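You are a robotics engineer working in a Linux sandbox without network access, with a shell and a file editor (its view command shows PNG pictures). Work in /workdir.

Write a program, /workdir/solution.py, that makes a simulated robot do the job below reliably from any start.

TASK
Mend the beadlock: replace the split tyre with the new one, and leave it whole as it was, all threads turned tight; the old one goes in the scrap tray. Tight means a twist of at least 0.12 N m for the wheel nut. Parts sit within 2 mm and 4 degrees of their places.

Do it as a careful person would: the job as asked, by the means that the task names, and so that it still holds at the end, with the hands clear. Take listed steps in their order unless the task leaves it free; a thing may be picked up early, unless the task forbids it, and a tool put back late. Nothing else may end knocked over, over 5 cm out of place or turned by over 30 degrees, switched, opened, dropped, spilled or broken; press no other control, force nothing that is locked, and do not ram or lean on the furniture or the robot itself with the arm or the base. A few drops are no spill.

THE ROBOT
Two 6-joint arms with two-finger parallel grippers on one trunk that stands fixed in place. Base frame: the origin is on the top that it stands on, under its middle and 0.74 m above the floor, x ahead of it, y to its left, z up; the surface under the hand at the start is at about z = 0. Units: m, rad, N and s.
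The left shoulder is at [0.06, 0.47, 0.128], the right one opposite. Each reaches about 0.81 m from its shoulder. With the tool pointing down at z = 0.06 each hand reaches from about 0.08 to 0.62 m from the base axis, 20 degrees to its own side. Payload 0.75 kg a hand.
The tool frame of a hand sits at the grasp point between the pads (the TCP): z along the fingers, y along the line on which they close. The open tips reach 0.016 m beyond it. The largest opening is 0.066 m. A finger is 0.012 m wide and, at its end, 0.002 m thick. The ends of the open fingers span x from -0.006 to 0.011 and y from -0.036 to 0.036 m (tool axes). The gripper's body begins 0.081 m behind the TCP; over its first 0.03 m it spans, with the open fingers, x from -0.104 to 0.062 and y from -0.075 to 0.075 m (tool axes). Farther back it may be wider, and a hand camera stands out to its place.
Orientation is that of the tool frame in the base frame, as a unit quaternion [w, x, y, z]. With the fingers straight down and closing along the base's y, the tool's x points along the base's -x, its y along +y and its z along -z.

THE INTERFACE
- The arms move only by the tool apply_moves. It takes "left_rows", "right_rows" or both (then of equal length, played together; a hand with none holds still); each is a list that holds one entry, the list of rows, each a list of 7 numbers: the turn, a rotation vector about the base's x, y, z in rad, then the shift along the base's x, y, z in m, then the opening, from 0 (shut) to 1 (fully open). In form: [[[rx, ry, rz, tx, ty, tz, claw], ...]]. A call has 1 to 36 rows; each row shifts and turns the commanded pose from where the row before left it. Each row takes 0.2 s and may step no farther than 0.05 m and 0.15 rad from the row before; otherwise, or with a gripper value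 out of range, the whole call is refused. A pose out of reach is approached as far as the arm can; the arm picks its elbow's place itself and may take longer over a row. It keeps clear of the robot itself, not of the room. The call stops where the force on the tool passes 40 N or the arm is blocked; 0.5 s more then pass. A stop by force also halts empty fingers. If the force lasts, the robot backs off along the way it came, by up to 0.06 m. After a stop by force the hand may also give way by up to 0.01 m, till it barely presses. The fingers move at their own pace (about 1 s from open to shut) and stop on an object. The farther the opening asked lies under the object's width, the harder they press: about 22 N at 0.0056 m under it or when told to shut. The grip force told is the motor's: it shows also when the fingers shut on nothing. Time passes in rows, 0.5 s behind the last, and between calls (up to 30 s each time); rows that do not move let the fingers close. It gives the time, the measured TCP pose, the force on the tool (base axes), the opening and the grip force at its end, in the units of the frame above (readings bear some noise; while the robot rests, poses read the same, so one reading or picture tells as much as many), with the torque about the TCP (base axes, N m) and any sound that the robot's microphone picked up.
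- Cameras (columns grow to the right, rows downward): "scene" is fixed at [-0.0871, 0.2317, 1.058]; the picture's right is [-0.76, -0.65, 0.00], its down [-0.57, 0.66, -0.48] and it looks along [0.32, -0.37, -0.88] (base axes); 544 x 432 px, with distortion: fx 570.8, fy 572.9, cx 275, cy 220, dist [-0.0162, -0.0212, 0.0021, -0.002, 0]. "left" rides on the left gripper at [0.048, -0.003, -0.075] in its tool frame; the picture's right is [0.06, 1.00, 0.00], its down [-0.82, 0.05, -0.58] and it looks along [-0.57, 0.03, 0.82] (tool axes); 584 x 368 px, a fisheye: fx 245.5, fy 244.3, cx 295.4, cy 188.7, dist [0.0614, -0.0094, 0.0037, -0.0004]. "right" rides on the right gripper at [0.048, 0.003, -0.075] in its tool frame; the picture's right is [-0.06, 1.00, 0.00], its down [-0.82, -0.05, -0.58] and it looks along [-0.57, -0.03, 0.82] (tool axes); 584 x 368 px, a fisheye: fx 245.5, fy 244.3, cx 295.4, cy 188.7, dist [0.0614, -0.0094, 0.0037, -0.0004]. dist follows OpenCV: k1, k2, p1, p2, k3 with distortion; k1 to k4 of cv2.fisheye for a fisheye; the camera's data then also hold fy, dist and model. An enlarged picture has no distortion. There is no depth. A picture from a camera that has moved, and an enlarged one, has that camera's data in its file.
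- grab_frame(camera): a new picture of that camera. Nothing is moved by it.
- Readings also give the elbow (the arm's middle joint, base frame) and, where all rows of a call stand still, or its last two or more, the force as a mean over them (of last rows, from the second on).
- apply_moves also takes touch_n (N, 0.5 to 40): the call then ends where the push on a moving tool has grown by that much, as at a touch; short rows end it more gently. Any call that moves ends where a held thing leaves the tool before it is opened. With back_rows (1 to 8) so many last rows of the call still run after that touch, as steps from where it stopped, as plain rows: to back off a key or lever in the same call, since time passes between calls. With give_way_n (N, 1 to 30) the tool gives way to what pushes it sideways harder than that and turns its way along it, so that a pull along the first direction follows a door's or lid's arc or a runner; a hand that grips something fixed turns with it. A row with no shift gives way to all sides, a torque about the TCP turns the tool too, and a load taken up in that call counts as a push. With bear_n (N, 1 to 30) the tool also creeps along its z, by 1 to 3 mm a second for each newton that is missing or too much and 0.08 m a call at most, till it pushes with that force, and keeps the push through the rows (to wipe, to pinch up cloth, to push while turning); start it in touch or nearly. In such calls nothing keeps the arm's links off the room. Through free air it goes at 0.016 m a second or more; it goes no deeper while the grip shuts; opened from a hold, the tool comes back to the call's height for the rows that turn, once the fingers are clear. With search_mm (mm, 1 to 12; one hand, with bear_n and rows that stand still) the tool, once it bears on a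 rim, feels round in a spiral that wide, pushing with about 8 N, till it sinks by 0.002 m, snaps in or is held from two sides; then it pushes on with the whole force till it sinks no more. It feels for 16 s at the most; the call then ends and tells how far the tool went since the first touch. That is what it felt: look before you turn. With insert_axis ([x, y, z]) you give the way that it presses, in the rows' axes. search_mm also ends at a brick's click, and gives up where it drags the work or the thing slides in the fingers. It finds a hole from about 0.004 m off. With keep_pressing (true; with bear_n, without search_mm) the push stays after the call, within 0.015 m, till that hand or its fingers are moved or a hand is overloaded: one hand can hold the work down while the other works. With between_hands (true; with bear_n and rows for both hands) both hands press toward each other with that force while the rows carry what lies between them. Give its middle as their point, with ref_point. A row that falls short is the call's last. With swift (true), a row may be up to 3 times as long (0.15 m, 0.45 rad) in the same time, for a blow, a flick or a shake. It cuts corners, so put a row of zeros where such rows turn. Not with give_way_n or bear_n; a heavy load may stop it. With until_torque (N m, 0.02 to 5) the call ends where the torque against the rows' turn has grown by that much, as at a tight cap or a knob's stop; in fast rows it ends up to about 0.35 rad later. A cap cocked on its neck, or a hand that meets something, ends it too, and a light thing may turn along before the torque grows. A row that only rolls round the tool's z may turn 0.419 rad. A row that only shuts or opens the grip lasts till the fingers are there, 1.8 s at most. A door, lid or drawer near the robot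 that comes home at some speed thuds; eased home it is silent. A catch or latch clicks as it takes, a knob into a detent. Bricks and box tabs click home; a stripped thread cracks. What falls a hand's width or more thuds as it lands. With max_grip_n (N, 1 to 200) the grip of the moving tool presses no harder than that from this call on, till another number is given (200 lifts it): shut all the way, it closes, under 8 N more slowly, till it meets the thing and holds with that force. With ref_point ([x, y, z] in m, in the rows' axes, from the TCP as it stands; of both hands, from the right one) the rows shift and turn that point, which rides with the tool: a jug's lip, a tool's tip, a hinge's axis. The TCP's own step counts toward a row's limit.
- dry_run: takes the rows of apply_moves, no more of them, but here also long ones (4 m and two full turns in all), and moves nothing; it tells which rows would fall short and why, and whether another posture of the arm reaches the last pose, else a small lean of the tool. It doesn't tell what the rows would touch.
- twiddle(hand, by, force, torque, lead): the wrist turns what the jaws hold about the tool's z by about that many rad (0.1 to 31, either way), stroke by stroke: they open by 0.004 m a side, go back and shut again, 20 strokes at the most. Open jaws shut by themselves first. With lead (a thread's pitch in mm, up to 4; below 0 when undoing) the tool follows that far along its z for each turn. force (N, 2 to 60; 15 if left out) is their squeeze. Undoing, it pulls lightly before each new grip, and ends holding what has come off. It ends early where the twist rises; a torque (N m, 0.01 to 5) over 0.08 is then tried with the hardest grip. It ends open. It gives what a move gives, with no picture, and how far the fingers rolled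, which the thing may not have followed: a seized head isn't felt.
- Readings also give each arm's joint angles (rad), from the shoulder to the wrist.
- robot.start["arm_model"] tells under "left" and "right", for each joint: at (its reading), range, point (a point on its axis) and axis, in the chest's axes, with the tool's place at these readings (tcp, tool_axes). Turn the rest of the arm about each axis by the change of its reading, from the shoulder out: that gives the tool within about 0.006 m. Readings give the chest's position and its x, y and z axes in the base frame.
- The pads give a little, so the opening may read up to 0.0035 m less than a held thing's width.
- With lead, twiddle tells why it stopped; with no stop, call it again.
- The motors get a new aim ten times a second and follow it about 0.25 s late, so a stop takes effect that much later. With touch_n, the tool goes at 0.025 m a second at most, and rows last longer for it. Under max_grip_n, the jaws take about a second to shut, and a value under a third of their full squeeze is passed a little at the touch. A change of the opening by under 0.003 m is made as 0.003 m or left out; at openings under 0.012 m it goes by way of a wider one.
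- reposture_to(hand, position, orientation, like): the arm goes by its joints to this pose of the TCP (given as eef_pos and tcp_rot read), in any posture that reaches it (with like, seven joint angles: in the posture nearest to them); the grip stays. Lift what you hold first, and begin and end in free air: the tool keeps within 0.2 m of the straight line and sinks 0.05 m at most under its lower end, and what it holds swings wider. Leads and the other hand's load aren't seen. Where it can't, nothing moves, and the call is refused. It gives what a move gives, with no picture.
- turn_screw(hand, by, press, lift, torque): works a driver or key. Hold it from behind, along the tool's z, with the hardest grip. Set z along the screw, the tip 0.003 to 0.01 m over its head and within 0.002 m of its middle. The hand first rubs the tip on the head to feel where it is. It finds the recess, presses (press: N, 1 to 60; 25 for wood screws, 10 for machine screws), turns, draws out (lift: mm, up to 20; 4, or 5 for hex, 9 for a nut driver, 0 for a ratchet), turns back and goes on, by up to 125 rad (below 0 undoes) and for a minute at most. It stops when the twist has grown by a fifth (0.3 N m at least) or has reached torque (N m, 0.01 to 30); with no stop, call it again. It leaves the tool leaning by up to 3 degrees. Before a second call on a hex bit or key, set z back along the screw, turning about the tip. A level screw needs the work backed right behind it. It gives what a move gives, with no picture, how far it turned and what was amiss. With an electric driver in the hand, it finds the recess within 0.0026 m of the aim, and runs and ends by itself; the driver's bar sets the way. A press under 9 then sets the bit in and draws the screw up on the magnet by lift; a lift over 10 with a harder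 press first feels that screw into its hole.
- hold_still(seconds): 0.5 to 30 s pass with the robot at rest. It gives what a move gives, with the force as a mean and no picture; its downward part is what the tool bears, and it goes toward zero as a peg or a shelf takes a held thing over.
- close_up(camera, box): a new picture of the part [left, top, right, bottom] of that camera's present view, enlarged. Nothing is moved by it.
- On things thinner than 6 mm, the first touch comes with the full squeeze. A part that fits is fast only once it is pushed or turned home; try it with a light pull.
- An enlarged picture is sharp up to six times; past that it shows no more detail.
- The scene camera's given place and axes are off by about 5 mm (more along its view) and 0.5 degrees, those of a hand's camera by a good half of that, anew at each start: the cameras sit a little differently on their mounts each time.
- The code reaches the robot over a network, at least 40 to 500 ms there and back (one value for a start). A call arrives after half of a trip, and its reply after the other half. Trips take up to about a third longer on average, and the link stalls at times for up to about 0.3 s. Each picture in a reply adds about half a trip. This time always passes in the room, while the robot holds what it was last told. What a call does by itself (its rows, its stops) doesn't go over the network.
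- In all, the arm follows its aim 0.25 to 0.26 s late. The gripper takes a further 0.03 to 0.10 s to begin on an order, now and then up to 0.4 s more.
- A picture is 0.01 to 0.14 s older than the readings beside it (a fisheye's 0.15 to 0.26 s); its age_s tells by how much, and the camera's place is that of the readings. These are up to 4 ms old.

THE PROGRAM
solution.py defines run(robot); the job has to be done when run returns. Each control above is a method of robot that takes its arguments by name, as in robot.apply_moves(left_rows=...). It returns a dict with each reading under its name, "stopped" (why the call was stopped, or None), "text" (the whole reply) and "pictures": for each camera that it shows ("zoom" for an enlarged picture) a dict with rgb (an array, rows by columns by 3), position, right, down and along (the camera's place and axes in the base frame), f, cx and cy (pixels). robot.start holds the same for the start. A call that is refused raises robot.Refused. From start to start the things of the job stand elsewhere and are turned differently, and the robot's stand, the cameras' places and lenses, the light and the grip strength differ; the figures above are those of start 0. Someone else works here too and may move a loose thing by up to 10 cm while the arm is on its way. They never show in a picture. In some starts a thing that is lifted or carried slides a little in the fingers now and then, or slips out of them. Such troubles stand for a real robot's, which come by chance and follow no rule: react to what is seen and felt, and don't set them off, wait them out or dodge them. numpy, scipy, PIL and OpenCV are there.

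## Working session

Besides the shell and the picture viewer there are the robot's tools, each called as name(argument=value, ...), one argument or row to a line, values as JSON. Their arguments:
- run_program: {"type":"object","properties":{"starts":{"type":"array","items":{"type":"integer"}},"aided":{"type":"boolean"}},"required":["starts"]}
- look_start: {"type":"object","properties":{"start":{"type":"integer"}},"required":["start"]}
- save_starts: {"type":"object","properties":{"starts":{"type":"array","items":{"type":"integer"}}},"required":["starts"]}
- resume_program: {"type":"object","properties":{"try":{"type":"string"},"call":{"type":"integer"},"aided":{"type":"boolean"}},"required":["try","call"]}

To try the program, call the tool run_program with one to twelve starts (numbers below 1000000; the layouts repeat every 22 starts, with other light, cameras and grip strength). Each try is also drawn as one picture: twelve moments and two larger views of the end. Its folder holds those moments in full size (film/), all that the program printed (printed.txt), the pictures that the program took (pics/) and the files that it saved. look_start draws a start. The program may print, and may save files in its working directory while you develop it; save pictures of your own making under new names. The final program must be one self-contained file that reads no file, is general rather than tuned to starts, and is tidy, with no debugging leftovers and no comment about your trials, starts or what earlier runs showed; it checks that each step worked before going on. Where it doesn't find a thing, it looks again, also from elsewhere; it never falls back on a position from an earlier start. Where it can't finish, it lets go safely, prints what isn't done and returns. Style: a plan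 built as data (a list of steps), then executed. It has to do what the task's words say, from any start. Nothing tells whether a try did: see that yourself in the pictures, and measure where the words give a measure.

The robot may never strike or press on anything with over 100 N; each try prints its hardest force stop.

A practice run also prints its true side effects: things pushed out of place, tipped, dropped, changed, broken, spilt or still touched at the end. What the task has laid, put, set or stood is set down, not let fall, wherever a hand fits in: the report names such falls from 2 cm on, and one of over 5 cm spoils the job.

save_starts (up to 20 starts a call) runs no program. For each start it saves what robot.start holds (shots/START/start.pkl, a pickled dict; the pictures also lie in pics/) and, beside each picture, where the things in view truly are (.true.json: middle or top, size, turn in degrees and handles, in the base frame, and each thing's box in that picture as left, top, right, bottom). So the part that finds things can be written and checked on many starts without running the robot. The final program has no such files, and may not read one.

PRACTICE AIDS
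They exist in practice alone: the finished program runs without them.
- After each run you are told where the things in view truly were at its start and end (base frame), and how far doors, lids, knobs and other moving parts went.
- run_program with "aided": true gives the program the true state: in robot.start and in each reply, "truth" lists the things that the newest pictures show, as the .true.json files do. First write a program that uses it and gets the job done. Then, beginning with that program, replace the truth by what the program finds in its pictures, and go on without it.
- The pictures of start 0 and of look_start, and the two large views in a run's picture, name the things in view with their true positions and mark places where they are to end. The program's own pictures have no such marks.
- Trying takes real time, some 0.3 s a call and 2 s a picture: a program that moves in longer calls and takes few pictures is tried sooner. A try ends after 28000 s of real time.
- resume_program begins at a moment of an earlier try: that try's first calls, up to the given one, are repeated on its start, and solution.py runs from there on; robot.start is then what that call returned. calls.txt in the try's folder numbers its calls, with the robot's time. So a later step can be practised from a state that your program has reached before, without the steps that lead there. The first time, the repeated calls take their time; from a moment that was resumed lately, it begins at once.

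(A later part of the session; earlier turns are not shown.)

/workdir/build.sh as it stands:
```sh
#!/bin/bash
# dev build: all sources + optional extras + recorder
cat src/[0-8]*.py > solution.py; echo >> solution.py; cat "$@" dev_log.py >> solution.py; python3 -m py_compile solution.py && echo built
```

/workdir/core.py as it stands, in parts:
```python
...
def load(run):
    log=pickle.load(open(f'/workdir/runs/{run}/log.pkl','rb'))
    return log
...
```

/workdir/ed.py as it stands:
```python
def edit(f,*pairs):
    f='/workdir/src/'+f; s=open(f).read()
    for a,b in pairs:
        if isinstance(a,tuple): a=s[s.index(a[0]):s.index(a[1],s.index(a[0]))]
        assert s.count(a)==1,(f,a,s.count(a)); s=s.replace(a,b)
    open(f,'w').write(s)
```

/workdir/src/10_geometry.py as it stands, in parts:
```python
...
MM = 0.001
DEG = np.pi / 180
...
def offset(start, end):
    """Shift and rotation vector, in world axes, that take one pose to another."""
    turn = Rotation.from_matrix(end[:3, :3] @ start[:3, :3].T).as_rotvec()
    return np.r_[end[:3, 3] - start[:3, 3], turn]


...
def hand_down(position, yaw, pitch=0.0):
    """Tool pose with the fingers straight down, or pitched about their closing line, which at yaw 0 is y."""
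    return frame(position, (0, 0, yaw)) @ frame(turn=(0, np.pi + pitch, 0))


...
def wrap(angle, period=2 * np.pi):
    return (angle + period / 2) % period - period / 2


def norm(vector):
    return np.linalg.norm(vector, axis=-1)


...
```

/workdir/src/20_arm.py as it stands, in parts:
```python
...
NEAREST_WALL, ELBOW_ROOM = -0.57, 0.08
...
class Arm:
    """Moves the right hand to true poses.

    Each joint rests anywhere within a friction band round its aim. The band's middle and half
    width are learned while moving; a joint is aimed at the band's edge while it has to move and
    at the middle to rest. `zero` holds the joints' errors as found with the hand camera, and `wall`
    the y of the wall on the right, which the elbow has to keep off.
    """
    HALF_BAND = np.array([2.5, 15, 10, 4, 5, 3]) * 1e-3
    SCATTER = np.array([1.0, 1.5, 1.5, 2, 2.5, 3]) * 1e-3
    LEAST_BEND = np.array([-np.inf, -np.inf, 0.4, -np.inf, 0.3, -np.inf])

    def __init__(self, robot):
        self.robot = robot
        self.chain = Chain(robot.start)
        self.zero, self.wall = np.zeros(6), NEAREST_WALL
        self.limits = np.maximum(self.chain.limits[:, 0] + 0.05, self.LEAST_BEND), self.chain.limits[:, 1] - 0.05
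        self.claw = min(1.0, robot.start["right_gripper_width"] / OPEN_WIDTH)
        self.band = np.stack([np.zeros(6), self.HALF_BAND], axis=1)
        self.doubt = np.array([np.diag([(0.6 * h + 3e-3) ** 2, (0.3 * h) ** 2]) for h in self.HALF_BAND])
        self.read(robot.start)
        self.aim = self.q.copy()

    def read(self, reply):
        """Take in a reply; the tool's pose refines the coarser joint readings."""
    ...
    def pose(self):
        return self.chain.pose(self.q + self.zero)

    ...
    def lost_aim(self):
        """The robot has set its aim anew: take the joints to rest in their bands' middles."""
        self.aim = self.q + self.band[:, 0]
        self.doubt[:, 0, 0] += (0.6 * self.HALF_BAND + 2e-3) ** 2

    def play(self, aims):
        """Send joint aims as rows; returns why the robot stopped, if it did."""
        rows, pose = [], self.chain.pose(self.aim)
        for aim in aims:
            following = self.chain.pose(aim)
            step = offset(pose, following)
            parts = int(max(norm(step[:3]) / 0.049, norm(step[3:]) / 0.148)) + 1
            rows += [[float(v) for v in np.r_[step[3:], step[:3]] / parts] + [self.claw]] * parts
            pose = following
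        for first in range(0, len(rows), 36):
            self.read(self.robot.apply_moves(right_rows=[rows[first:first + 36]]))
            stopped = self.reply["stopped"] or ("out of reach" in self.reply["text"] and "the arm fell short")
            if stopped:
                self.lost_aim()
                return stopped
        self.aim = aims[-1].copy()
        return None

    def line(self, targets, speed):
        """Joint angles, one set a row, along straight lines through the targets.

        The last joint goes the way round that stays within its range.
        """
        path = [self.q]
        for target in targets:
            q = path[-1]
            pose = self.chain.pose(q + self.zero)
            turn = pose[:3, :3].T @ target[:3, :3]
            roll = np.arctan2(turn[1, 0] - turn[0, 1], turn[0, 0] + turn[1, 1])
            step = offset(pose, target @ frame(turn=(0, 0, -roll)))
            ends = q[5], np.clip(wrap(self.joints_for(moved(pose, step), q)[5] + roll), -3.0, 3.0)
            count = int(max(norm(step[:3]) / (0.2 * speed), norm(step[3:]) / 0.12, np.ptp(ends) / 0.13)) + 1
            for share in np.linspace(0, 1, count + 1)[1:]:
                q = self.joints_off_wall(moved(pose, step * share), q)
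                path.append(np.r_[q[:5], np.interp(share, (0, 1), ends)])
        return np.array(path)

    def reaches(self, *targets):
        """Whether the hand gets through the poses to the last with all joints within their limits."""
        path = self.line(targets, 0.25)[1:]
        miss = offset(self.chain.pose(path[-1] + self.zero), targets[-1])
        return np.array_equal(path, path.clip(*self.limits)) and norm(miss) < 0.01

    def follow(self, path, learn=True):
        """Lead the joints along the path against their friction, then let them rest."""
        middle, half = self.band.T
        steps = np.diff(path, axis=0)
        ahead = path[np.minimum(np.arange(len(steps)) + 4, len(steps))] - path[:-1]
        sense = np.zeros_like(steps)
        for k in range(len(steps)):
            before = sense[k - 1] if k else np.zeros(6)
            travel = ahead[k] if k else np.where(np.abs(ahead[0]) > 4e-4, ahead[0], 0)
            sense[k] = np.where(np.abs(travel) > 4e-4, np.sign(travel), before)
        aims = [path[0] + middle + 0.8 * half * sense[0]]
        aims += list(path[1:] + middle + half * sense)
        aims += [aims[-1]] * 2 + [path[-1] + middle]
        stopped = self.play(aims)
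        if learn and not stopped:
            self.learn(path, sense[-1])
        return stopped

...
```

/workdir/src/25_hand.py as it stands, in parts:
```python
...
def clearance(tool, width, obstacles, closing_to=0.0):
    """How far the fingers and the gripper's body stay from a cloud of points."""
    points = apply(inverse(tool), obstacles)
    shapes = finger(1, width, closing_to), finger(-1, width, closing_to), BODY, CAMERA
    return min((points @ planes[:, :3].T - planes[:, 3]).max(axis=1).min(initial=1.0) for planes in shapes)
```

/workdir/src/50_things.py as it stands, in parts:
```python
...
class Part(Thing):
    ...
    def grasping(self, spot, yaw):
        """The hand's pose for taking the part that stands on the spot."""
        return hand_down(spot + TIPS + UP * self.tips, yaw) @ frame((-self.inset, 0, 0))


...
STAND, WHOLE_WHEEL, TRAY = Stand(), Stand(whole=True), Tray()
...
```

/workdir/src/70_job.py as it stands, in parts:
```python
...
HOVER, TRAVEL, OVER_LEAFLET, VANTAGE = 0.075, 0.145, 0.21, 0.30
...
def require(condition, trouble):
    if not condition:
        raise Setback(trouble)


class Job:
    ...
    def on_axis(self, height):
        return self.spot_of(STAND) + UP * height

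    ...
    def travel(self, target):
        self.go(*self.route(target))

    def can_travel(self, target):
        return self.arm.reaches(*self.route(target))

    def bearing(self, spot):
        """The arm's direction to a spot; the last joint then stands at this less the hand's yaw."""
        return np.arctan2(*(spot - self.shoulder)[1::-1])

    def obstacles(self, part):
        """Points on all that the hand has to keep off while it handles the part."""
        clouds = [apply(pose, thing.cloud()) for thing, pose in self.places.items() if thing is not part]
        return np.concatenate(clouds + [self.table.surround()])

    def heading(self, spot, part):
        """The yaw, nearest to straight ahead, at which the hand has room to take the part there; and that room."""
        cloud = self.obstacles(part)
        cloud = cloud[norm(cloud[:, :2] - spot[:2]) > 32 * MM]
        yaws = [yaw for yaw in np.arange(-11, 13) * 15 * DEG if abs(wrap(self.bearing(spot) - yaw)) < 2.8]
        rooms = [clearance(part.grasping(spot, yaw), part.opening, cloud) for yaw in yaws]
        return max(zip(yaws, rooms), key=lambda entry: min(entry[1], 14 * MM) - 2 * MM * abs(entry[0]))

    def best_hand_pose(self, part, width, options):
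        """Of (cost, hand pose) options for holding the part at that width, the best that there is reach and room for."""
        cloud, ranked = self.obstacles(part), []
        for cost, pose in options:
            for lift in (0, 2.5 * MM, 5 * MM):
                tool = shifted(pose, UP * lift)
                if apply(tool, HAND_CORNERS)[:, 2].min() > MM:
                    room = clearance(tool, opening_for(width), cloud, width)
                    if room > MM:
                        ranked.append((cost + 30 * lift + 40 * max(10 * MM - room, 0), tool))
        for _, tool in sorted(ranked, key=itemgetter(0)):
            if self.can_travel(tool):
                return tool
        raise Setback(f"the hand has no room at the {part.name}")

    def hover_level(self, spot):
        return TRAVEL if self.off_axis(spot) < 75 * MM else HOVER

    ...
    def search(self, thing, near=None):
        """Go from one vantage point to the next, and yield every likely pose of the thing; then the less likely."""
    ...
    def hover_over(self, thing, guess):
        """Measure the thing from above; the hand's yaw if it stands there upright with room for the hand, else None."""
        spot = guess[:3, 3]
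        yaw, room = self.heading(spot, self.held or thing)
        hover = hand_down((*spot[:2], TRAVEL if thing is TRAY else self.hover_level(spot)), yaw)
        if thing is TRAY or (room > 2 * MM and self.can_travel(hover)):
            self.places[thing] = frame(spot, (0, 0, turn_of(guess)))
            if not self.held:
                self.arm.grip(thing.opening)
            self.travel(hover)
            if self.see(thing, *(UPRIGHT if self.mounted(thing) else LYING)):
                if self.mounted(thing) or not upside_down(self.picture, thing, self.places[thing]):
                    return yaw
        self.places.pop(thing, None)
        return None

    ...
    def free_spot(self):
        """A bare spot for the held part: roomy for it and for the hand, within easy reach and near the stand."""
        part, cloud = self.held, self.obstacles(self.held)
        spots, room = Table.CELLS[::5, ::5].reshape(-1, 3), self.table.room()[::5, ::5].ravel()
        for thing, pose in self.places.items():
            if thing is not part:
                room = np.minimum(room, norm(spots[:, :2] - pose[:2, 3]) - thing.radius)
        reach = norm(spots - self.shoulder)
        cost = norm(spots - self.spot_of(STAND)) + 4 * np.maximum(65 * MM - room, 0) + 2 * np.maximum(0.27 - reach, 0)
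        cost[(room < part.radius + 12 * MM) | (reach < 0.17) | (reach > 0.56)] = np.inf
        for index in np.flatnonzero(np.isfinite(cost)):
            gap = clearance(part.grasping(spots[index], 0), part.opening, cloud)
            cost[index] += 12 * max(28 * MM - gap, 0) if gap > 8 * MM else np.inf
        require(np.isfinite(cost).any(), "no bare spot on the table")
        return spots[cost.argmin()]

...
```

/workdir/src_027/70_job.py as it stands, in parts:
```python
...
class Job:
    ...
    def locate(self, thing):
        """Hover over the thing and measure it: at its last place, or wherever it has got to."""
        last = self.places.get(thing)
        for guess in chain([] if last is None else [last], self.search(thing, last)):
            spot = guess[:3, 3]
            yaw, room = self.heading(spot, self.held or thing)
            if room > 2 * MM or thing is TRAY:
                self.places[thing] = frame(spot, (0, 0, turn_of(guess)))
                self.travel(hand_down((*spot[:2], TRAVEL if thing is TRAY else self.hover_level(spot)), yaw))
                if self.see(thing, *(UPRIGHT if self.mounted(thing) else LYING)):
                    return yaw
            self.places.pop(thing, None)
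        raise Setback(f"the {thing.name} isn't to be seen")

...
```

```bash
cd /workdir; tail -25 runs/031_start42/out.txt | cut -c1-220; python3 - <<'E'
import pickle,numpy as np
np.set_printoptions(precision=3,suppress=True,linewidth=200)
log=pickle.load(open('runs/031_start42/log.pkl','rb'))
n=0
for name,kw,r in log:
    if name in('note','start'): continue
    n+=1
    if 'out of reach' in r.get('text','') or n>=212 and name=='apply_moves':
        print(n,len(kw['right_rows'][0]),r['right_eef_pos'],r['right_joint angles'],r['right_elbow'],'|',r['text'][:330].replace('\n',' ') if 'out of reach' in r['text'] else '')
E
```

```text
  164 bead ring n127 0.99 at [200.5 -252.3 127.9] d[0.2 -0.2 0.3] tilt 0.8 hand [3.2 -0.2 17.4] w50.5 | fix 0.90 rel [-1.3 -2.5 127.9] | true [196. -253. 127.] y-90.0 t1
  167 bead ring n127 0.99 at [197.9 37.5 56.6] d[0. 0. 0.] tilt 1.3 hand [3.2 -0.2 17.4] w50.5 | true [194. 37. 56.] y-89.0 t1
  174 bead ring n138 0.97 at [202.3 40.5 0.1] d[2.3 0.5 0.1] tilt 0.3 hand [-1.9 0.5 73.5] w65.9 | true [198. 40. 0.] y-89.0 t0
== put the split tyre in the scrap tray call 174 t 418
  177 split tyre n 45 0.94 at [201.8 -249.8 38.9] d[0. -0. -0.1] tilt 0.1 hand [-0.9 -3.7 109.6] w65.9 | fix 0.89 rel [0. -0. 38.9] | true [197. -250. 39.] y-90.0 t0
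  181 split tyre n 34 0.92 at [201.8 -249.8 39.] d[0.1 -0. 0.] tilt 0.0 hand [2.6 0.6 27.7] w65.9 | fix 0.91 rel [0.1 -0. 39.] | true [197. -250. 39.] y-90.0 t0
  184 split tyre n 83 0.77 at [199.3 -251.6 116.4] d[-0. -0.2 -0.2] tilt 0.9 hand [2.5 -0.2 28.] w55.9 | fix 0.90 rel [-2.5 -1.8 116.4] | true [194. -252. 117.] y-90.0 t1
  186 scrap tray n 94 0.92 at [137.5 -109.5 0.6] d[-1.4 0.4 0.6] tilt 0.2 hand [1.9 2.2 144.4] w55.9 | true [133. -110. 0.] y-65.0 t0
  188 split tyre n 82 0.85 at [136.2 -110.3 76.6] d[0.2 0. 0.] tilt 0.8 hand [2.3 -0.1 28.] w55.9 | true [132. -111. 77.] y-89.0 t1
  195 split tyre n 88 0.81 at [137.7 -108.8 3.3] d[0.2 0.7 -0.7] tilt 0.7 hand [-1.8 2.4 70.8] w65.9 | true [133. -110. 4.] y-89.0 t0
== put on the new tyre call 195 t 458
  198 new tyre n143 1.00 at [155.1 -350.5 0.3] d[0.4 0.7 0.3] tilt 0.2 hand [-1.7 -2.5 73.5] w65.9 | true [151. -351. 0.] y-137.0 t0
put on the new tyre: the arm fell short
  204 new tyre n143 1.00 at [155.2 -350.7 0.3] d[0. -0.1 -0.] tilt 0.1 hand [-1.7 0.9 71.2] w65.9 | true [151. -351. 0.] y-137.0 t0
put on the new tyre: the arm fell short
  210 new tyre n143 1.00 at [155.2 -350.6 0.5] d[0. 0. 0.2] tilt 0.2 hand [-1.3 0.2 73.8] w65.9 | true [151. -351. 0.] y-137.0 t0
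put on the new tyre: the arm fell short
  216 new tyre n143 1.00 at [155.2 -350.5 0.4] d[0. 0.2 -0.1] tilt 0.2 hand [-1.5 0. 72.3] w65.9 | true [151. -351. 0.] y-137.0 t0
put on the new tyre: the arm fell short
  222 new tyre n143 1.00 at [155.3 -350.8 0.2] d[0.1 -0.3 -0.2] tilt 0.1 hand [-3.2 1.4 72.4] w65.9 | true [151. -351. 0.] y-137.0 t0
put on the new tyre: the arm fell short
== put away what is held call 225 t 516
== take the hand clear call 225 t 516
Not done: put on the new tyre; put on the bead ring; put on the face; put on the nut; turn the nut tight
cpu 11 s
199 9 [0.1547, -0.3501, 0.0403] [0.89, -0.463, 0.0, 2.69, 0.01, 0.935, 0.36] [0.0089, -0.532, 0.423] | time: 467.1 left_eef_pos: [0.3964, 0.4696, 0.2512] left_tcp_rot: [-0.003, 0.0, 1.0, 0.0] left_force: [-0.3, 0.5, -0.5] left_ft_torque: [0.0, 0.01, -0.03] left_gripper_width: 0.0659 left_grip_force: 0.1 left_joint angles: [0.002, -0.072, 0.0, 1.578, 0.0, 1.641, 0.0] left_elbow: [0.098, 0.4699, 0.4313] right_eef_pos: [0.1547, -0.3
205 9 [0.1555, -0.3518, 0.0407] [0.888, -0.466, 0.0, 2.69, 0.003, 0.941, 0.358] [0.0089, -0.533, 0.423] | time: 478.1 left_eef_pos: [0.3964, 0.4696, 0.2512] left_tcp_rot: [-0.003, 0.0, 1.0, 0.0] left_force: [0.1, 0.0, 0.1] left_ft_torque: [-0.02, 0.0, -0.03] left_gripper_width: 0.0659 left_grip_force: 0.1 left_joint angles: [0.002, -0.072, 0.0, 1.578, 0.0, 1.641, 0.0] left_elbow: [0.098, 0.4699, 0.4313] right_eef_pos: [0.1555, -0.35
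211 9 [0.1555, -0.3528, 0.0425] [0.883, -0.478, 0.0, 2.691, 0.003, 0.949, 0.358] [0.0062, -0.536, 0.4222] | time: 489.0 left_eef_pos: [0.3964, 0.4696, 0.2512] left_tcp_rot: [-0.003, 0.0, 1.0, 0.0] left_force: [-0.3, 0.6, 0.8] left_ft_torque: [-0.01, 0.01, -0.01] left_gripper_width: 0.0659 left_grip_force: 0.1 left_joint angles: [0.002, -0.072, 0.0, 1.578, 0.0, 1.641, 0.0] left_elbow: [0.098, 0.4699, 0.4313] right_eef_pos: [0.1555, -0.
212 1 [0.1554, -0.353, 0.0423] [0.883, -0.476, 0.0, 2.691, 0.003, 0.949, 0.358] [0.0062, -0.536, 0.4222] | 
213 15 [0.1511, -0.3567, 0.1436] [0.888, -0.681, 0.0, 2.436, 0.003, 1.421, 0.358] [-0.0298, -0.5802, 0.3991] | 
214 1 [0.1511, -0.3568, 0.1436] [0.888, -0.681, 0.0, 2.436, 0.005, 1.421, 0.358] [-0.0298, -0.5802, 0.3991] | 
215 7 [0.1514, -0.3542, 0.0727] [0.902, -0.571, 0.0, 2.628, 0.0, 1.112, 0.38] [-0.009, -0.5581, 0.413] | 
217 9 [0.1549, -0.352, 0.0408] [0.892, -0.466, 0.0, 2.69, 0.002, 0.944, 0.37] [0.009, -0.5341, 0.4231] | time: 499.8 left_eef_pos: [0.3964, 0.4696, 0.2512] left_tcp_rot: [-0.003, 0.0, 1.0, 0.0] left_force: [0.1, 0.0, -0.2] left_ft_torque: [-0.01, -0.04, -0.03] left_gripper_width: 0.0659 left_grip_force: 0.0 left_joint angles: [0.002, -0.072, 0.0, 1.578, 0.0, 1.641, 0.0] left_elbow: [0.098, 0.4699, 0.4313] right_eef_pos: [0.1549, -0
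218 1 [0.1547, -0.3523, 0.0404] [0.892, -0.464, 0.0, 2.691, 0.002, 0.944, 0.37] [0.0089, -0.533, 0.4229] | 
219 15 [0.1496, -0.3576, 0.1452] [0.897, -0.686, 0.0, 2.435, 0.002, 1.431, 0.365] [-0.0301, -0.5821, 0.3981] | 
220 1 [0.1496, -0.3577, 0.1452] [0.897, -0.686, 0.0, 2.435, 0.0, 1.431, 0.365] [-0.0301, -0.5821, 0.3981] | 
221 7 [0.1506, -0.3559, 0.0728] [0.901, -0.576, 0.0, 2.63, 0.0, 1.119, 0.37] [-0.011, -0.559, 0.4121] | 
223 9 [0.1568, -0.3523, 0.039] [0.883, -0.454, 0.0, 2.69, 0.0, 0.935, 0.363] [0.01, -0.5299, 0.4241] | time: 511.0 left_eef_pos: [0.3964, 0.4696, 0.2512] left_tcp_rot: [-0.003, 0.0, 1.0, 0.0] left_force: [-0.3, 0.0, -0.4] left_ft_torque: [0.02, 0.0, 0.01] left_gripper_width: 0.0659 left_grip_force: 0.1 left_joint angles: [0.002, -0.072, 0.0, 1.578, 0.0, 1.641, 0.0] left_elbow: [0.098, 0.4699, 0.4313] right_eef_pos: [0.1568, -0.35
224 1 [0.1567, -0.3525, 0.0388] [0.881, -0.454, 0.0, 2.69, 0.0, 0.935, 0.363] [0.01, -0.5299, 0.4241] | 
225 15 [0.1514, -0.3572, 0.1448] [0.888, -0.681, 0.0, 2.433, 0.002, 1.426, 0.365] [-0.0301, -0.5798, 0.399] | 
226 19 [0.13, -0.2061, 0.2965] [1.278, -0.255, 0.0, 1.616, 0.049, 1.794, 1.274] [0.0551, -0.4871, 0.4331] | 
```

```bash
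cd /workdir; python3 - <<'E'
import pickle,numpy as np
np.set_printoptions(precision=3,suppress=True,linewidth=200)
log=pickle.load(open('runs/031_start42/log.pkl','rb'))
print(log[0][2]['arm_model']['right']['range'])
n=0
for name,kw,r in log:
    if name in('note','start'): continue
    n+=1
    if n==199: print(r['text'][700:]); print(np.array(kw['right_rows'][0]))
import glob
for f in sorted(glob.glob('runs/0[23]*/log.pkl')):
    log=pickle.load(open(f,'rb')); m=0; k=0
    for name,kw,r in log:
        if name=='apply_moves':
            m=max(m,r['right_joint angles'][3]); k+='out of reach' in r['text']
    if m>2.55 or k: print(f,m,k)
E
grep -n "new tyre" runs/031_start40/out.txt | head -8 | cut -c1-200; grep -n "new tyre" runs/0*_start20/out.txt | head -8 | cut -c1-200
```

```text
[[-3.05433, 3.05433], [-1.81514, 1.22173], [0.0, 0.0], [0.03491, 3.10669], [-3.05433, 3.05433], [-1.8326, 2.19911], [-3.05433, 3.05433]]
the robot's body; short by 0.011 m and 0.0 rad)
right joints allow a turn about the tool's z of: [0.0, -0.873]
chest position: [0.0001, -0.0001, 0.128]
chest axes: [[1.0, 0.0, 0.0], [0.0, 1.0, 0.0], [0.0, 0.0, 1.0]]
[[-0.004  0.014 -0.001 -0.002 -0.    -0.003  1.   ]
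 [-0.027  0.01  -0.001  0.005  0.001 -0.001  1.   ]
 [-0.    -0.    -0.001  0.     0.    -0.011  1.   ]
 [-0.    -0.    -0.001  0.     0.    -0.011  1.   ]
 [-0.    -0.    -0.001  0.     0.    -0.011  1.   ]
 [-0.    -0.    -0.001  0.     0.    -0.011  1.   ]
 [ 0.     0.     0.     0.     0.     0.     1.   ]
 [ 0.     0.     0.     0.     0.     0.     1.   ]
 [ 0.017 -0.013 -0.003  0.001  0.002  0.004  1.   ]]
runs/022_start12/log.pkl 2.606 0
runs/022_start14/log.pkl 2.642 0
runs/022_start4/log.pkl 2.583 0
runs/023_start10/log.pkl 2.639 0
runs/023_start18/log.pkl 2.716 0
runs/023_start6/log.pkl 2.747 0
runs/023_start9/log.pkl 2.555 0
runs/025_start11/log.pkl 2.599 0
runs/029_start11/log.pkl 2.717 0
runs/030_start21/log.pkl 3.032 52
runs/031_start39/log.pkl 2.566 0
runs/031_start40/log.pkl 2.721 0
runs/031_start42/log.pkl 2.691 5
11:== find the new tyre and the tray call 21 t 34
61:== put on the new tyre call 199 t 392
62:  220 new tyre n143 1.00 at [82.9 -319. 0.] d[7.2 -1.6 0.] tilt 0.2 hand [2.4 -12.9 75.4] w66.0 | true [81. -323. 0.] y-30.0 t0
63:  225 new tyre n143 1.00 at [83.2 -318.8 -0.2] d[0.3 0.2 -0.3] tilt 0.2 hand [3.7 -0.9 28.6] w66.0 | true [81. -323. 0.] y-30.0 t0
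64:  228 new tyre n143 1.00 at [83.2 -319. -0.3] d[0. -0.2 -0.1] tilt 0.2 hand [1.8 -0.4 27.4] w66.0 | true [81. -323. 0.] y-30.0 t0
65:  231 new tyre n143 1.00 at [83.7 -318.7 47.9] d[0.6 0.6 0.5] tilt 0.1 hand [1.9 -0.2 27.5] w56.0 | true [82. -322. 48.] y-31.0 t0
66:  233 new tyre n138 0.97 at [200.3 -248.5 110.5] d[0. -0. -0.] tilt 0.7 hand [1.9 -0.2 27.5] w56.0 | fix 0.93 rel [1.8 -4.1 110.5] | true [199. -254. 110.] y-91.0 t1
67:  238 new tyre n140 0.98 at [198.1 -244.9 72.9] d[-0. 0. -0.] tilt 0.2 hand [1.9 -0.2 27.5] w56.0 | fix 0.92 rel [-0.5 -0.5 72.9] | true [197. -251. 72.] y-90.0 t0
runs/022_start20/out.txt:11:== find the new tyre and the tray call 21 t 39
runs/022_start20/out.txt:53:Not done: set the nut aside; set the face aside; set the bead ring aside; put the split tyre in the scrap tray; put on the new tyre; put on the bead ring; put on the face; 
runs/023_start20/out.txt:11:== find the new tyre and the tray call 21 t 38
runs/023_start20/out.txt:51:Not done: set the face aside; set the bead ring aside; put the split tyre in the scrap tray; put on the new tyre; put on the bead ring; put on the face; put on the nut; tur
```

```bash
cd /workdir; python3 - <<'E'
import pickle,numpy as np,re
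np.set_printoptions(precision=3,suppress=True,linewidth=200)
for f in ('031_start42','030_start21'):
  log=pickle.load(open(f'runs/{f}/log.pkl','rb'))
  n=0; seen=0
  for name,kw,r in log:
    if name in('note','start'): continue
    n+=1
    t=r.get('text','')
    if 'out of reach' in t and seen<14:
        seen+=1
        l=[x for x in t.split('\n') if 'out of reach' in x]
        print(f,n,r['right_eef_pos'],r['right_joint angles'],l[0][:260])
for f in ('031_start40','023_start18','023_start6','029_start11'):
  log=pickle.load(open(f'runs/{f}/log.pkl','rb'))
  best=max((r for name,kw,r in log if name=='apply_moves'),key=lambda r:r['right_joint angles'][3])
  print(f,best['right_eef_pos'],best['right_joint angles'],best['right_gripper_width'])
E
grep -n "Not done" -B12 runs/023_start20/out.txt | cut -c1-170 | head -30
```

```text
031_start42 199 [0.1547, -0.3501, 0.0403] [0.89, -0.463, 0.0, 2.69, 0.01, 0.935, 0.36] right hand out of reach, approached as far as the arm can: row 6 (row 6: the arm would meet the robot's body; short by 0.011 m and 0.0 rad)
031_start42 205 [0.1555, -0.3518, 0.0407] [0.888, -0.466, 0.0, 2.69, 0.003, 0.941, 0.358] right hand out of reach, approached as far as the arm can: row 6 (row 6: the arm would meet the robot's body; short by 0.011 m and 0.0 rad)
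031_start42 211 [0.1555, -0.3528, 0.0425] [0.883, -0.478, 0.0, 2.691, 0.003, 0.949, 0.358] right hand out of reach, approached as far as the arm can: row 6 (row 6: the arm would meet the robot's body; short by 0.012 m and 0.0 rad)
031_start42 217 [0.1549, -0.352, 0.0408] [0.892, -0.466, 0.0, 2.69, 0.002, 0.944, 0.37] right hand out of reach, approached as far as the arm can: row 6 (row 6: the arm would meet the robot's body; short by 0.011 m and 0.0 rad)
031_start42 223 [0.1568, -0.3523, 0.039] [0.883, -0.454, 0.0, 2.69, 0.0, 0.935, 0.363] right hand out of reach, approached as far as the arm can: row 6 (row 6: the arm would meet the robot's body; short by 0.011 m and 0.0 rad)
030_start21 26 [0.2588, -0.0338, 0.1484] [1.34, 0.918, 0.0, 0.557, -0.616, 2.192, 2.128] right hand out of reach, approached as far as the arm can: row 2 (row 2: joint 5 at its end (1 is at the shoulder); short by 0.009 m and 0.0 rad)
030_start21 29 [0.2597, -0.0359, 0.1569] [1.333, 0.894, 0.0, 0.565, -0.604, 2.19, 2.229] right hand out of reach, approached as far as the arm can: row 5 (row 5: joint 5 at its end (1 is at the shoulder); short by 0.002 m and 0.157 rad)
030_start21 32 [0.2581, -0.0376, 0.1477] [1.332, 0.897, 0.0, 0.593, -0.581, 2.185, 2.253] right hand out of reach, approached as far as the arm can: row 2 (row 2: joint 5 at its end (1 is at the shoulder); short by 0.008 m and 0.14 rad)
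030_start21 34 [0.2576, -0.0382, 0.1459] [1.33, 0.899, 0.0, 0.597, -0.576, 2.185, 2.255] right hand out of reach, approached as far as the arm can: row 1 (row 1: joint 5 at its end (1 is at the shoulder); short by 0.009 m and 0.14 rad)
030_start21 36 [0.2569, -0.0366, 0.142] [1.323, 0.909, 0.0, 0.576, -0.545, 2.19, 2.236] right hand out of reach, approached as far as the arm can: row 1 (row 1: joint 5 at its end (1 is at the shoulder); short by 0.011 m and 0.087 rad)
030_start21 38 [0.2589, -0.0283, 0.1446] [1.323, 0.934, 0.0, 0.508, -0.545, 2.19, 2.183] right hand out of reach, approached as far as the arm can: row 1 (row 1: joint 5 at its end (1 is at the shoulder); short by 0.013 m and 0.052 rad)
030_start21 41 [0.2596, -0.0242, 0.1469] [1.335, 0.951, 0.0, 0.473, -0.588, 2.192, 2.133] right hand out of reach, approached as far as the arm can: row 1 (row 1: joint 5 at its end (1 is at the shoulder); short by 0.015 m and 0.087 rad)
030_start21 43 [0.2749, -0.0155, 0.1487] [1.326, 1.026, 0.0, 0.321, -0.66, 2.203, 2.093] right hand out of reach, approached as far as the arm can: row 1 (row 1: joint 5 at its end (1 is at the shoulder); short by 0.019 m and 0.122 rad)
030_start21 44 [0.2783, -0.0165, 0.1465] [1.326, 1.025, 0.0, 0.346, -0.681, 2.19, 2.131] right hand out of reach, approached as far as the arm can: row 1 (row 1: joint 5 at its end (1 is at the shoulder); short by 0.009 m and 0.105 rad)
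030_start21 46 [0.2438, 0.1817, 0.2412] [1.302, 0.497, 0.0, 1.408, -3.044, 0.216, 2.349] right hand out of reach, approached as far as the arm can: row 17 (row 17: joint 4 at its end (1 is at the shoulder); short by 0.005 m and 0.052 rad)
030_start21 49 [0.2441, 0.1816, 0.2378] [1.3, 0.499, 0.0, 1.407, -3.058, 0.202, 2.36] right hand out of reach, approached as far as the arm can: row 1 (row 1: joint 4 at its end (1 is at the shoulder); short by 0.01 m and 0.14 rad)
030_start21 50 [0.2681, 0.193, 0.2021] [1.539, 1.192, 0.0, 0.318, -1.548, 1.22, 0.892] right hand out of reach, approached as far as the arm can: row 9 (row 9: joint 2 at its end (1 is at the shoulder); short by 0.004 m and 0.105 rad)
030_start21 51 [0.269, 0.19, 0.2002] [1.541, 1.218, 0.0, 0.267, -1.536, 1.243, 0.85] right hand out of reach, approached as far as the arm can: row 1 (row 1: joint 2 at its end (1 is at the shoulder); short by 0.015 m and 0.105 rad)
030_start21 53 [0.2822, 0.2357, 0.3822] [1.407, 0.976, 0.0, 0.311, -1.611, 0.548, 0.658] right hand out of reach, approached as far as the arm can: row 6 (row 6: the arm is stretched; short by 0.021 m and 0.052 rad)
031_start40 [0.09, -0.3256, 0.0272] [1.41, -0.422, 0.0, 2.721, -0.042, 0.885, 0.342] 0.066
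023_start18 [0.0907, -0.3238, 0.0272] [1.405, -0.415, 0.0, 2.716, -0.04, 0.881, 0.325] 0.0658
023_start6 [0.1763, -0.377, 0.0268] [0.71, -0.463, 0.0, 2.747, -0.037, 0.843, -0.122] 0.0659
029_start11 [0.2415, -0.2733, 0.0143] [1.222, -0.094, 0.0, 2.717, -1.386, 0.553, -0.81] 0.0659
39-== set the face aside call 122 t 298
40-  125 wheel face n105 1.00 at [201. -249.5 73.2] d[-0.2 0.1 0.2] tilt 0.0 hand [2.4 -1.6 80.9] w36.4 | fix 0.91 rel [-0.2 0.1 73.2] | true [197. -250. 73.] y-89.0 t0
41-  130 wheel face n 79 0.98 at [201. -250. 73.3] d[0. -0.5 0.] tilt 0.1 hand [2.9 -0.6 22.1] w36.4 | fix 0.92 rel [-0.2 -0.5 73.3] | true [197. -250. 73.] y-90.0 t0
42-   !! call 132 stopped: stopped in row 6 (right hand): the held thing left the tool; the commanded pose is now the measured one
43-set the face aside: stopped in row 6 (right hand): the held thing left the tool; the commanded pose is now the measured one
44-  137 wheel face n 0 0.00 at [202.6 -250.6 0.] d[0. 0. 0.] tilt 0.0 hand [-1.6 -0.3 145.9] w36.0 | fix 0.91 rel [1.4 -1. 0.] | true [197. -250. 73.] y-74.0 t0
45-set the face aside: the wheel face isn't to be seen
46-set the face aside: the wheel face isn't to be seen
47-set the face aside: the wheel face isn't to be seen
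48-set the face aside: the wheel face isn't to be seen
49-== put away what is held call 207 t 508
50-== take the hand clear call 207 t 508
51:Not done: set the face aside; set the bead ring aside; put the split tyre in the scrap tray; put on the new tyre; put on the bead ring; put on the face; put on the nut
```

```bash
cd /workdir; cat > exp_k.py <<'E'

def experiment(robot):
    arm=Arm(robot); sh=arm.chain.points[0]*(1,1,0); here=arm.chain.pose(arm.aim)
    def dry(*targets):
        rows=[];pose=here
        for t in targets:
            s=offset(pose,t); rows.append([float(v) for v in np.r_[s[3:],s[:3]]]+[1.0]); pose=t
        return robot.dry_run(right_rows=[rows])
    def at(r,b,z,w,p=0): return hand_down(sh+(r*np.cos(b),r*np.sin(b),z),b-w,p)
    r=dry(at(0.25,0.9,0.2,0),at(0.15,0.9,0.2,0.36),at(0.15,0.9,0.02,0.36),at(0.2,0.9,0.02,0.36),at(0.12,0.9,0.02,0.36)); print({k:v for k,v in r.items()})
    r=dry(at(0.25,0.9,0.2,0)); print({k:v for k,v in r.items()})
    import re
    for b in (0.0,0.45,0.9,1.4,1.9):
      for z in (0.018,0.075,0.145):
        line='b %.2f z %.3f:'%(b,z)
        for w in (-2.6,-2,-1.57,-1,-0.5,0,0.5,1,1.57,2,2.6):
            rs=np.arange(0.22,0.075,-0.005)
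            t=dry(at(0.25,b,0.2,w/2),at(0.25,b,0.2,w),*[at(r,b,z,w) for r in rs])['text']
            m=re.search(r'row (\d+): ([^;]*)',t)
            line+=' %4s'%('-' if not m else '%.0f%s'%(rs[max(int(m.group(1))-3,0)]*1000,'' if 'body' in m.group(2) else m.group(2)[0]+m.group(2)[6]))
        print(line)
E
./build.sh exp_k.py
```

```text
built
```

run_program(
  starts=[42],
  aided=true,
)

```text
start 42: the program ran to its end; ended at 63 s after 167 calls; force stops 0; side effects: none; picture: runs/032_start42/film.png
truly, at the start (base frame, m): new tyre middle [0.151, -0.351, 0.013], turned -137.0 degrees; bead ring middle [0.197, -0.25, 0.069], turned -90.0 degrees; spoked wheel face middle [0.197, -0.25, 0.08], turned -90.0 degrees; wheel nut middle [0.197, -0.25, 0.094], turned -90.0 degrees; split tyre middle [0.197, -0.25, 0.052], turned -90.0 degrees; scrap tray top [0.133, -0.11, 0.004], turned -65.0 degrees; wiring chart middle [0.456, 0.38, 0.133], turned -90.0 degrees; wheel leaflet middle [0.442, -0.254, 0.133], turned -101.0 degrees; white plug middle [0.189, 0.329, 0.005], turned -90.0 degrees; blue plug middle [0.189, 0.271, 0.006], turned -90.0 degrees; blue plug middle [0.189, 0.219, 0.006], turned -90.0 degrees; red plug middle [0.189, 0.161, 0.006], turned -90.0 degrees
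truly, at the end (base frame, m): new tyre middle [0.151, -0.351, 0.013], turned -137.0 degrees; bead ring middle [0.197, -0.25, 0.069], turned -90.0 degrees; spoked wheel face middle [0.197, -0.25, 0.08], turned -90.0 degrees; wheel nut middle [0.197, -0.25, 0.094], turned -90.0 degrees; split tyre middle [0.197, -0.25, 0.052], turned -90.0 degrees; scrap tray top [0.133, -0.11, 0.004], turned -65.0 degrees; wiring chart middle [0.456, 0.38, 0.133], turned -90.0 degrees; wheel leaflet middle [0.442, -0.254, 0.133], turned -101.0 degrees; white plug middle [0.189, 0.329, 0.005], turned -90.0 degrees; blue plug middle [0.189, 0.271, 0.006], turned -90.0 degrees; blue plug middle [0.189, 0.219, 0.006], turned -90.0 degrees; red plug middle [0.189, 0.161, 0.006], turned -90.0 degrees
{'stopped': None, 'text': "right hand would fall short: row 3, 5 (row 3: the arm would meet the robot's body; short by 0.019 m and 0.0 rad; no clear posture rea
{'stopped': None, 'text': 'every row is in reach', 'every row is in reach': '', 'truth': [{'name': 'new tyre', 'centre': [0.151, -0.351, 0.013], 'size': [0.057,
b 0.00 z 0.018:  160  165  165  165  155  135  160  170  165  165  155
b 0.00 z 0.075:  135  150  150  145  135  120  140  150  150  145  135
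b 0.00 z 0.145:    -    -    -    -    -    -    -    -    -    -    -
b 0.45 z 0.018:  150  175  170  175  160  130  150  175  170  175  160
b 0.45 z 0.075:  130  155  155  155  140  120  130  150  155  155  140
b 0.45 z 0.145:    -    -    -    -    -    -    -    -    -    -    -
b 0.90 z 0.018:  160  175  170  175  145  135  160  175  170  175  145
b 0.90 z 0.075:  140  155  155  150  125  120  140  155  155  150  125
b 0.90 z 0.145:    -    -    -    -    -    -    -    -    -    -    -
b 1.40 z 0.018:  150  160  160  165  155  130  150  160  160  165  155
b 1.40 z 0.075:  130  140  145  145  135  115  130  140  145  145  135
b 1.40 z 0.145:    -    -    -    -    -    -    -    -    -    -    -
b 1.90 z 0.018: 220j6  175  170  175  155  130  150  175  170  175  155
b 1.90 z 0.075: 220j6  155  155  155  140  115  135  155  155  155  135
b 1.90 z 0.145: 220j6    -    -    -    -    -    -    -    -    -    -
cpu 1 s
```

```bash
cd /workdir; python3 - <<'E'
from ed import edit
edit('20_arm.py',
("""    at the middle to rest. `zero` holds the joints' errors as found with the hand camera, and `wall`
    the y of the wall on the right, which the elbow has to keep off.
""","""    at the middle to rest. `zero` holds the joints' errors as found with the hand camera, `wall`
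    the y of the wall on the right, which the elbow has to keep off, and `spare` how much nearer
    to the shoulder than a pose the aims for it may lie.
"""),
("self.zero, self.wall = np.zeros(6), NEAREST_WALL","self.zero, self.wall, self.spare = np.zeros(6), NEAREST_WALL, 7 * MM"),
(("    def play(self, aims):","    def line("),'''    def row(self, step):
        return [float(v) for v in np.r_[step[3:], step[:3], self.claw]]

    def steps(self, aims):
        poses = [self.chain.pose(aim) for aim in (self.aim, *aims)]
        return list(map(offset, poses, poses[1:]))

    def play(self, aims):
        """Send joint aims as rows; returns why the robot stopped, if it did."""
        rows = []
        for step in self.steps(aims):
            parts = int(max(norm(step[:3]) / 0.049, norm(step[3:]) / 0.148)) + 1
            rows += [self.row(step / parts)] * parts
        for first in range(0, len(rows), 36):
            self.read(self.robot.apply_moves(right_rows=[rows[first:first + 36]]))
            fell_short = "out of reach" in self.reply["text"]
            self.spare += 3 * MM * fell_short
            if fell_short or self.reply["stopped"]:
                self.lost_aim()
                return self.reply["stopped"] or "the arm fell short"
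        self.aim = aims[-1].copy()
        return None

'''),
(("    def reaches(self","    def follow("),'''    def reaches(self, *targets):
        """Whether the hand gets through the poses to the last, within the joints' limits and clear of the robot."""
        path = self.line(targets, 0.25)[1:]
        miss = offset(self.chain.pose(path[-1] + self.zero), targets[-1])
        if norm(miss) > 0.01 or not np.array_equal(path, path.clip(*self.limits)):
            return False
        inward = -self.spare * np.array([np.cos(path[-1, 0]), np.sin(path[-1, 0]), 0, 0, 0, 0])
        steps = self.steps(path[::-1 - len(path) // 30][::-1]) + [inward]
        return "fall short" not in self.robot.dry_run(right_rows=[[self.row(step) for step in steps]])["text"]

'''))
edit('70_job.py',
(("    def heading(self","    def best_hand_pose("),'''    def heading(self, spot, part):
        """The yaw, nearest to straight ahead, at which the hand has room and reach to take the part there, or None."""
        cloud = self.obstacles(part)
        cloud = cloud[norm(cloud[:, :2] - spot[:2]) > 32 * MM]
        rooms = {yaw: clearance(part.grasping(spot, yaw), part.opening, cloud)
                 for yaw in (self.bearing(spot), *np.arange(-11, 13) * 15 * DEG) if abs(wrap(self.bearing(spot) - yaw)) < 2.8}
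        ranked = sorted(rooms, key=lambda yaw: 2 * MM * abs(yaw) - min(rooms[yaw], 14 * MM))
        return next((yaw for yaw in ranked if rooms[yaw] > 2 * MM and self.can_travel(part.grasping(spot, yaw))), None)

'''),
("""        yaw, room = self.heading(spot, self.held or thing)
        hover = hand_down((*spot[:2], TRAVEL if thing is TRAY else self.hover_level(spot)), yaw)
        if thing is TRAY or (room > 2 * MM and self.can_travel(hover)):
""","""        yaw = self.heading(spot * (1, 1, thing is not TRAY), self.held or thing)
        if yaw is not None:
"""),
("""            self.travel(hover)
""","""            self.travel(hand_down((*spot[:2], TRAVEL if thing is TRAY else self.hover_level(spot)), yaw))
"""),
("(reach < 0.17)","(reach < 0.195)"),
)
E
grep -n "heading" src/70_job.py
```

```text
108:    def heading(self, spot, part):
186:        yaw = self.heading(spot * (1, 1, thing is not TRAY), self.held or thing)
461:        yaw = self.heading(spot, part)[0]
490:        yaw = self.heading(self.on_axis(part.seat), part)[0]
```

```bash
cd /workdir; python3 - <<'E'
from ed import edit
edit('70_job.py',
("yaw = self.heading(spot * (1, 1, thing is not TRAY), self.held or thing)","yaw = 0.0 if thing is TRAY else self.heading(spot, thing)"),
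("""        yaw = self.heading(spot, part)[0]
""","""        yaw = self.heading(spot, part)
        require(yaw is not None, "the hand has no room in the tray")
"""),
("""        yaw = self.heading(self.on_axis(part.seat), part)[0]
""","""        yaw = self.heading(self.on_axis(part.seat), part)
        require(yaw is not None, "the hand has no room at the stand")
"""))
E
./build.sh; sed -n 180,200p src/70_job.py
```

```text
built
            yield from (pose for _, pose in sorted(doubtful, key=itemgetter(0)))
            yield frame(self.on_axis(thing.seat))

    def hover_over(self, thing, guess):
        """Measure the thing from above; the hand's yaw if it stands there upright with room for the hand, else None."""
        spot = guess[:3, 3]
        yaw = 0.0 if thing is TRAY else self.heading(spot, thing)
        if yaw is not None:
            self.places[thing] = frame(spot, (0, 0, turn_of(guess)))
            if not self.held:
                self.arm.grip(thing.opening)
            self.travel(hand_down((*spot[:2], TRAVEL if thing is TRAY else self.hover_level(spot)), yaw))
            if self.see(thing, *(UPRIGHT if self.mounted(thing) else LYING)):
                if self.mounted(thing) or not upside_down(self.picture, thing, self.places[thing]):
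                    return yaw
        self.places.pop(thing, None)
        return None

    def locate(self, thing):
        """Find the thing, at its last place or wherever it has got to, and stand it up if it has fallen over.
```

run_program(
  starts=[42,62,50,36],
  aided=true,
)

```text
start 42: the program ran to its end; ended at 917 s after 438 calls; force stops 0; side effects: none; picture: runs/033_start42/film.png
truly, at the start (base frame, m): new tyre middle [0.151, -0.351, 0.013], turned -137.0 degrees; bead ring middle [0.197, -0.25, 0.069], turned -90.0 degrees; spoked wheel face middle [0.197, -0.25, 0.08], turned -90.0 degrees; wheel nut middle [0.197, -0.25, 0.094], turned -90.0 degrees; split tyre middle [0.197, -0.25, 0.052], turned -90.0 degrees; scrap tray top [0.133, -0.11, 0.004], turned -65.0 degrees; wiring chart middle [0.456, 0.38, 0.133], turned -90.0 degrees; wheel leaflet middle [0.442, -0.254, 0.133], turned -101.0 degrees; white plug middle [0.189, 0.329, 0.005], turned -90.0 degrees; blue plug middle [0.189, 0.271, 0.006], turned -90.0 degrees; blue plug middle [0.189, 0.219, 0.006], turned -90.0 degrees; red plug middle [0.189, 0.161, 0.006], turned -90.0 degrees
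truly, at the end (base frame, m): new tyre middle [0.198, -0.25, 0.052], turned 177.0 degrees; bead ring middle [0.198, -0.25, 0.069], turned -91.0 degrees; spoked wheel face middle [0.197, -0.25, 0.08], turned -90.0 degrees; wheel nut middle [0.197, -0.25, 0.094], turned 155.0 degrees; split tyre middle [0.134, -0.109, 0.017], turned -90.0 degrees; scrap tray top [0.133, -0.11, 0.004], turned -65.0 degrees; wiring chart middle [0.456, 0.38, 0.133], turned -90.0 degrees; scrap tray middle [0.133, -0.11, 0.015], turned -65.0 degrees; white plug middle [0.189, 0.329, 0.005], turned -90.0 degrees; wheel leaflet middle [0.442, -0.254, 0.133], turned -101.0 degrees; blue plug middle [0.189, 0.271, 0.006], turned -90.0 degrees; blue plug middle [0.189, 0.219, 0.006], turned -90.0 degrees; red plug middle [0.189, 0.109, 0.006], turned -90.0 degrees; red plug middle [0.189, 0.161, 0.006], turned -90.0 degrees; red lead middle [0.092, 0.135, 0.003]
The beadlock is mended.
cpu 15 s

start 62: the program ran to its end; ended at 879 s after 461 calls; force stops 0; side effects: none; picture: runs/033_start62/film.png
truly, at the start (base frame, m): new tyre middle [0.081, -0.323, 0.013], turned -30.0 degrees; bead ring middle [0.197, -0.25, 0.069], turned -90.0 degrees; spoked wheel face middle [0.197, -0.25, 0.08], turned -90.0 degrees; wheel nut middle [0.197, -0.25, 0.094], turned -90.0 degrees; split tyre middle [0.197, -0.25, 0.052], turned -90.0 degrees; scrap tray top [0.154, -0.073, 0.004], turned -90.0 degrees; wheel leaflet middle [0.417, -0.313, 0.133], turned -102.0 degrees; wiring chart middle [0.456, 0.38, 0.133], turned -90.0 degrees; white plug middle [0.189, 0.329, 0.005], turned -90.0 degrees; blue plug middle [0.189, 0.271, 0.006], turned -90.0 degrees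; blue plug middle [0.189, 0.219, 0.006], turned -90.0 degrees; blue lead middle [0.092, 0.245, 0.003]; scrap tray middle [0.154, -0.073, 0.015], turned -90.0 degrees
truly, at the end (base frame, m): new tyre middle [0.198, -0.249, 0.052], turned -113.0 degrees; bead ring middle [0.197, -0.249, 0.069], turned -87.0 degrees; spoked wheel face middle [0.197, -0.249, 0.08], turned -90.0 degrees; wheel nut middle [0.197, -0.25, 0.094], turned 147.0 degrees; split tyre middle [0.153, -0.072, 0.017], turned -90.0 degrees; scrap tray top [0.154, -0.073, 0.004], turned -90.0 degrees; wiring chart middle [0.456, 0.38, 0.133], turned -90.0 degrees; scrap tray middle [0.154, -0.073, 0.015], turned -90.0 degrees; wheel leaflet middle [0.417, -0.313, 0.133], turned -102.0 degrees; white plug middle [0.189, 0.329, 0.005], turned -90.0 degrees; blue plug middle [0.189, 0.271, 0.006], turned -90.0 degrees; blue plug middle [0.189, 0.219, 0.006], turned -90.0 degrees; red plug middle [0.189, 0.109, 0.006], turned -90.0 degrees; blue lead middle [0.092, 0.245, 0.003]
The beadlock is mended.
cpu 15 s

start 50: the program ran to its end; ended at 818 s after 472 calls; force stops 0; side effects: none; picture: runs/033_start50/film.png
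truly, at the start (base frame, m): new tyre middle [0.173, -0.377, 0.013], turned -80.0 degrees; bead ring middle [0.247, -0.25, 0.069], turned -90.0 degrees; spoked wheel face middle [0.247, -0.25, 0.08], turned -90.0 degrees; wheel nut middle [0.247, -0.25, 0.094], turned -90.0 degrees; split tyre middle [0.247, -0.25, 0.052], turned -90.0 degrees; scrap tray top [0.236, -0.077, 0.004], turned -116.0 degrees; wiring chart middle [0.506, 0.38, 0.133], turned -90.0 degrees; wheel leaflet middle [0.457, -0.357, 0.133], turned -82.0 degrees; white plug middle [0.239, 0.329, 0.005], turned -90.0 degrees; blue plug middle [0.239, 0.271, 0.006], turned -90.0 degrees; scrap tray middle [0.236, -0.077, 0.015], turned -116.0 degrees; blue plug middle [0.239, 0.219, 0.006], turned -90.0 degrees; blue lead middle [0.142, 0.245, 0.003]; red plug middle [0.239, 0.161, 0.006], turned -90.0 degrees
truly, at the end (base frame, m): new tyre middle [0.248, -0.25, 0.052], turned -122.0 degrees; bead ring middle [0.248, -0.25, 0.069], turned -90.0 degrees; spoked wheel face middle [0.247, -0.25, 0.08], turned -90.0 degrees; wheel nut middle [0.247, -0.25, 0.094], turned 158.0 degrees; split tyre middle [0.237, -0.077, 0.017], turned -90.0 degrees; scrap tray top [0.236, -0.077, 0.004], turned -116.0 degrees; wiring chart middle [0.506, 0.38, 0.133], turned -90.0 degrees; white plug middle [0.239, 0.329, 0.005], turned -90.0 degrees; scrap tray middle [0.236, -0.077, 0.015], turned -116.0 degrees; blue plug middle [0.239, 0.271, 0.006], turned -90.0 degrees; blue plug middle [0.239, 0.219, 0.006], turned -90.0 degrees; wheel leaflet middle [0.457, -0.357, 0.133], turned -82.0 degrees; blue lead middle [0.142, 0.245, 0.003]; red plug middle [0.239, 0.161, 0.006], turned -90.0 degrees; red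 plug middle [0.239, 0.109, 0.006], turned -90.0 degrees; red lead middle [0.142, 0.135, 0.003]
The beadlock is mended.
cpu 18 s

start 36: the program ran to its end; ended at 827 s after 413 calls; force stops 0; side effects: none; picture: runs/033_start36/film.png
truly, at the start (base frame, m): new tyre middle [0.112, -0.281, 0.013], turned 146.0 degrees; bead ring middle [0.197, -0.3, 0.069], turned -90.0 degrees; spoked wheel face middle [0.197, -0.3, 0.08], turned -90.0 degrees; wheel nut middle [0.197, -0.3, 0.094], turned -90.0 degrees; split tyre middle [0.197, -0.3, 0.052], turned -90.0 degrees; scrap tray top [0.176, -0.11, 0.004], turned -115.0 degrees; wiring chart middle [0.456, 0.33, 0.133], turned -90.0 degrees; wheel leaflet middle [0.411, -0.161, 0.133], turned -83.0 degrees; scrap tray middle [0.176, -0.11, 0.015], turned -115.0 degrees; white plug middle [0.189, 0.279, 0.005], turned -90.0 degrees; blue plug middle [0.189, 0.221, 0.006], turned -90.0 degrees
truly, at the end (base frame, m): new tyre middle [0.197, -0.299, 0.052], turned 146.0 degrees; bead ring middle [0.198, -0.3, 0.069], turned -88.0 degrees; spoked wheel face middle [0.198, -0.3, 0.08], turned -90.0 degrees; wheel nut middle [0.197, -0.3, 0.094], turned -159.0 degrees; split tyre middle [0.176, -0.109, 0.017], turned -87.0 degrees; scrap tray top [0.176, -0.11, 0.004], turned -115.0 degrees; wiring chart middle [0.456, 0.33, 0.133], turned -90.0 degrees; scrap tray middle [0.176, -0.11, 0.015], turned -115.0 degrees; wheel leaflet middle [0.411, -0.161, 0.133], turned -83.0 degrees; white plug middle [0.189, 0.279, 0.005], turned -90.0 degrees; red plug middle [0.189, 0.059, 0.006], turned -90.0 degrees; red lead middle [0.092, 0.085, 0.003]; blue plug middle [0.189, 0.221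, 0.006], turned -90.0 degrees; red plug middle [0.189, 0.111, 0.006], turned -90.0 degrees
The beadlock is mended.
cpu 14 s
```

```bash
cd /workdir; rm -rf src_033; cp -r src src_033; ./build.sh tmp/saved.py tmp/seed.py dev_fall.py exp_j.py; cat tmp/seed.py
```

```text
built
SEED=2; GOES=2
CASES=[('FACE','flip'),('FACE','stand'),('NUT','stand'),('RING','drop'),('NEW_TYRE','stand'),('FACE','drop')]
```

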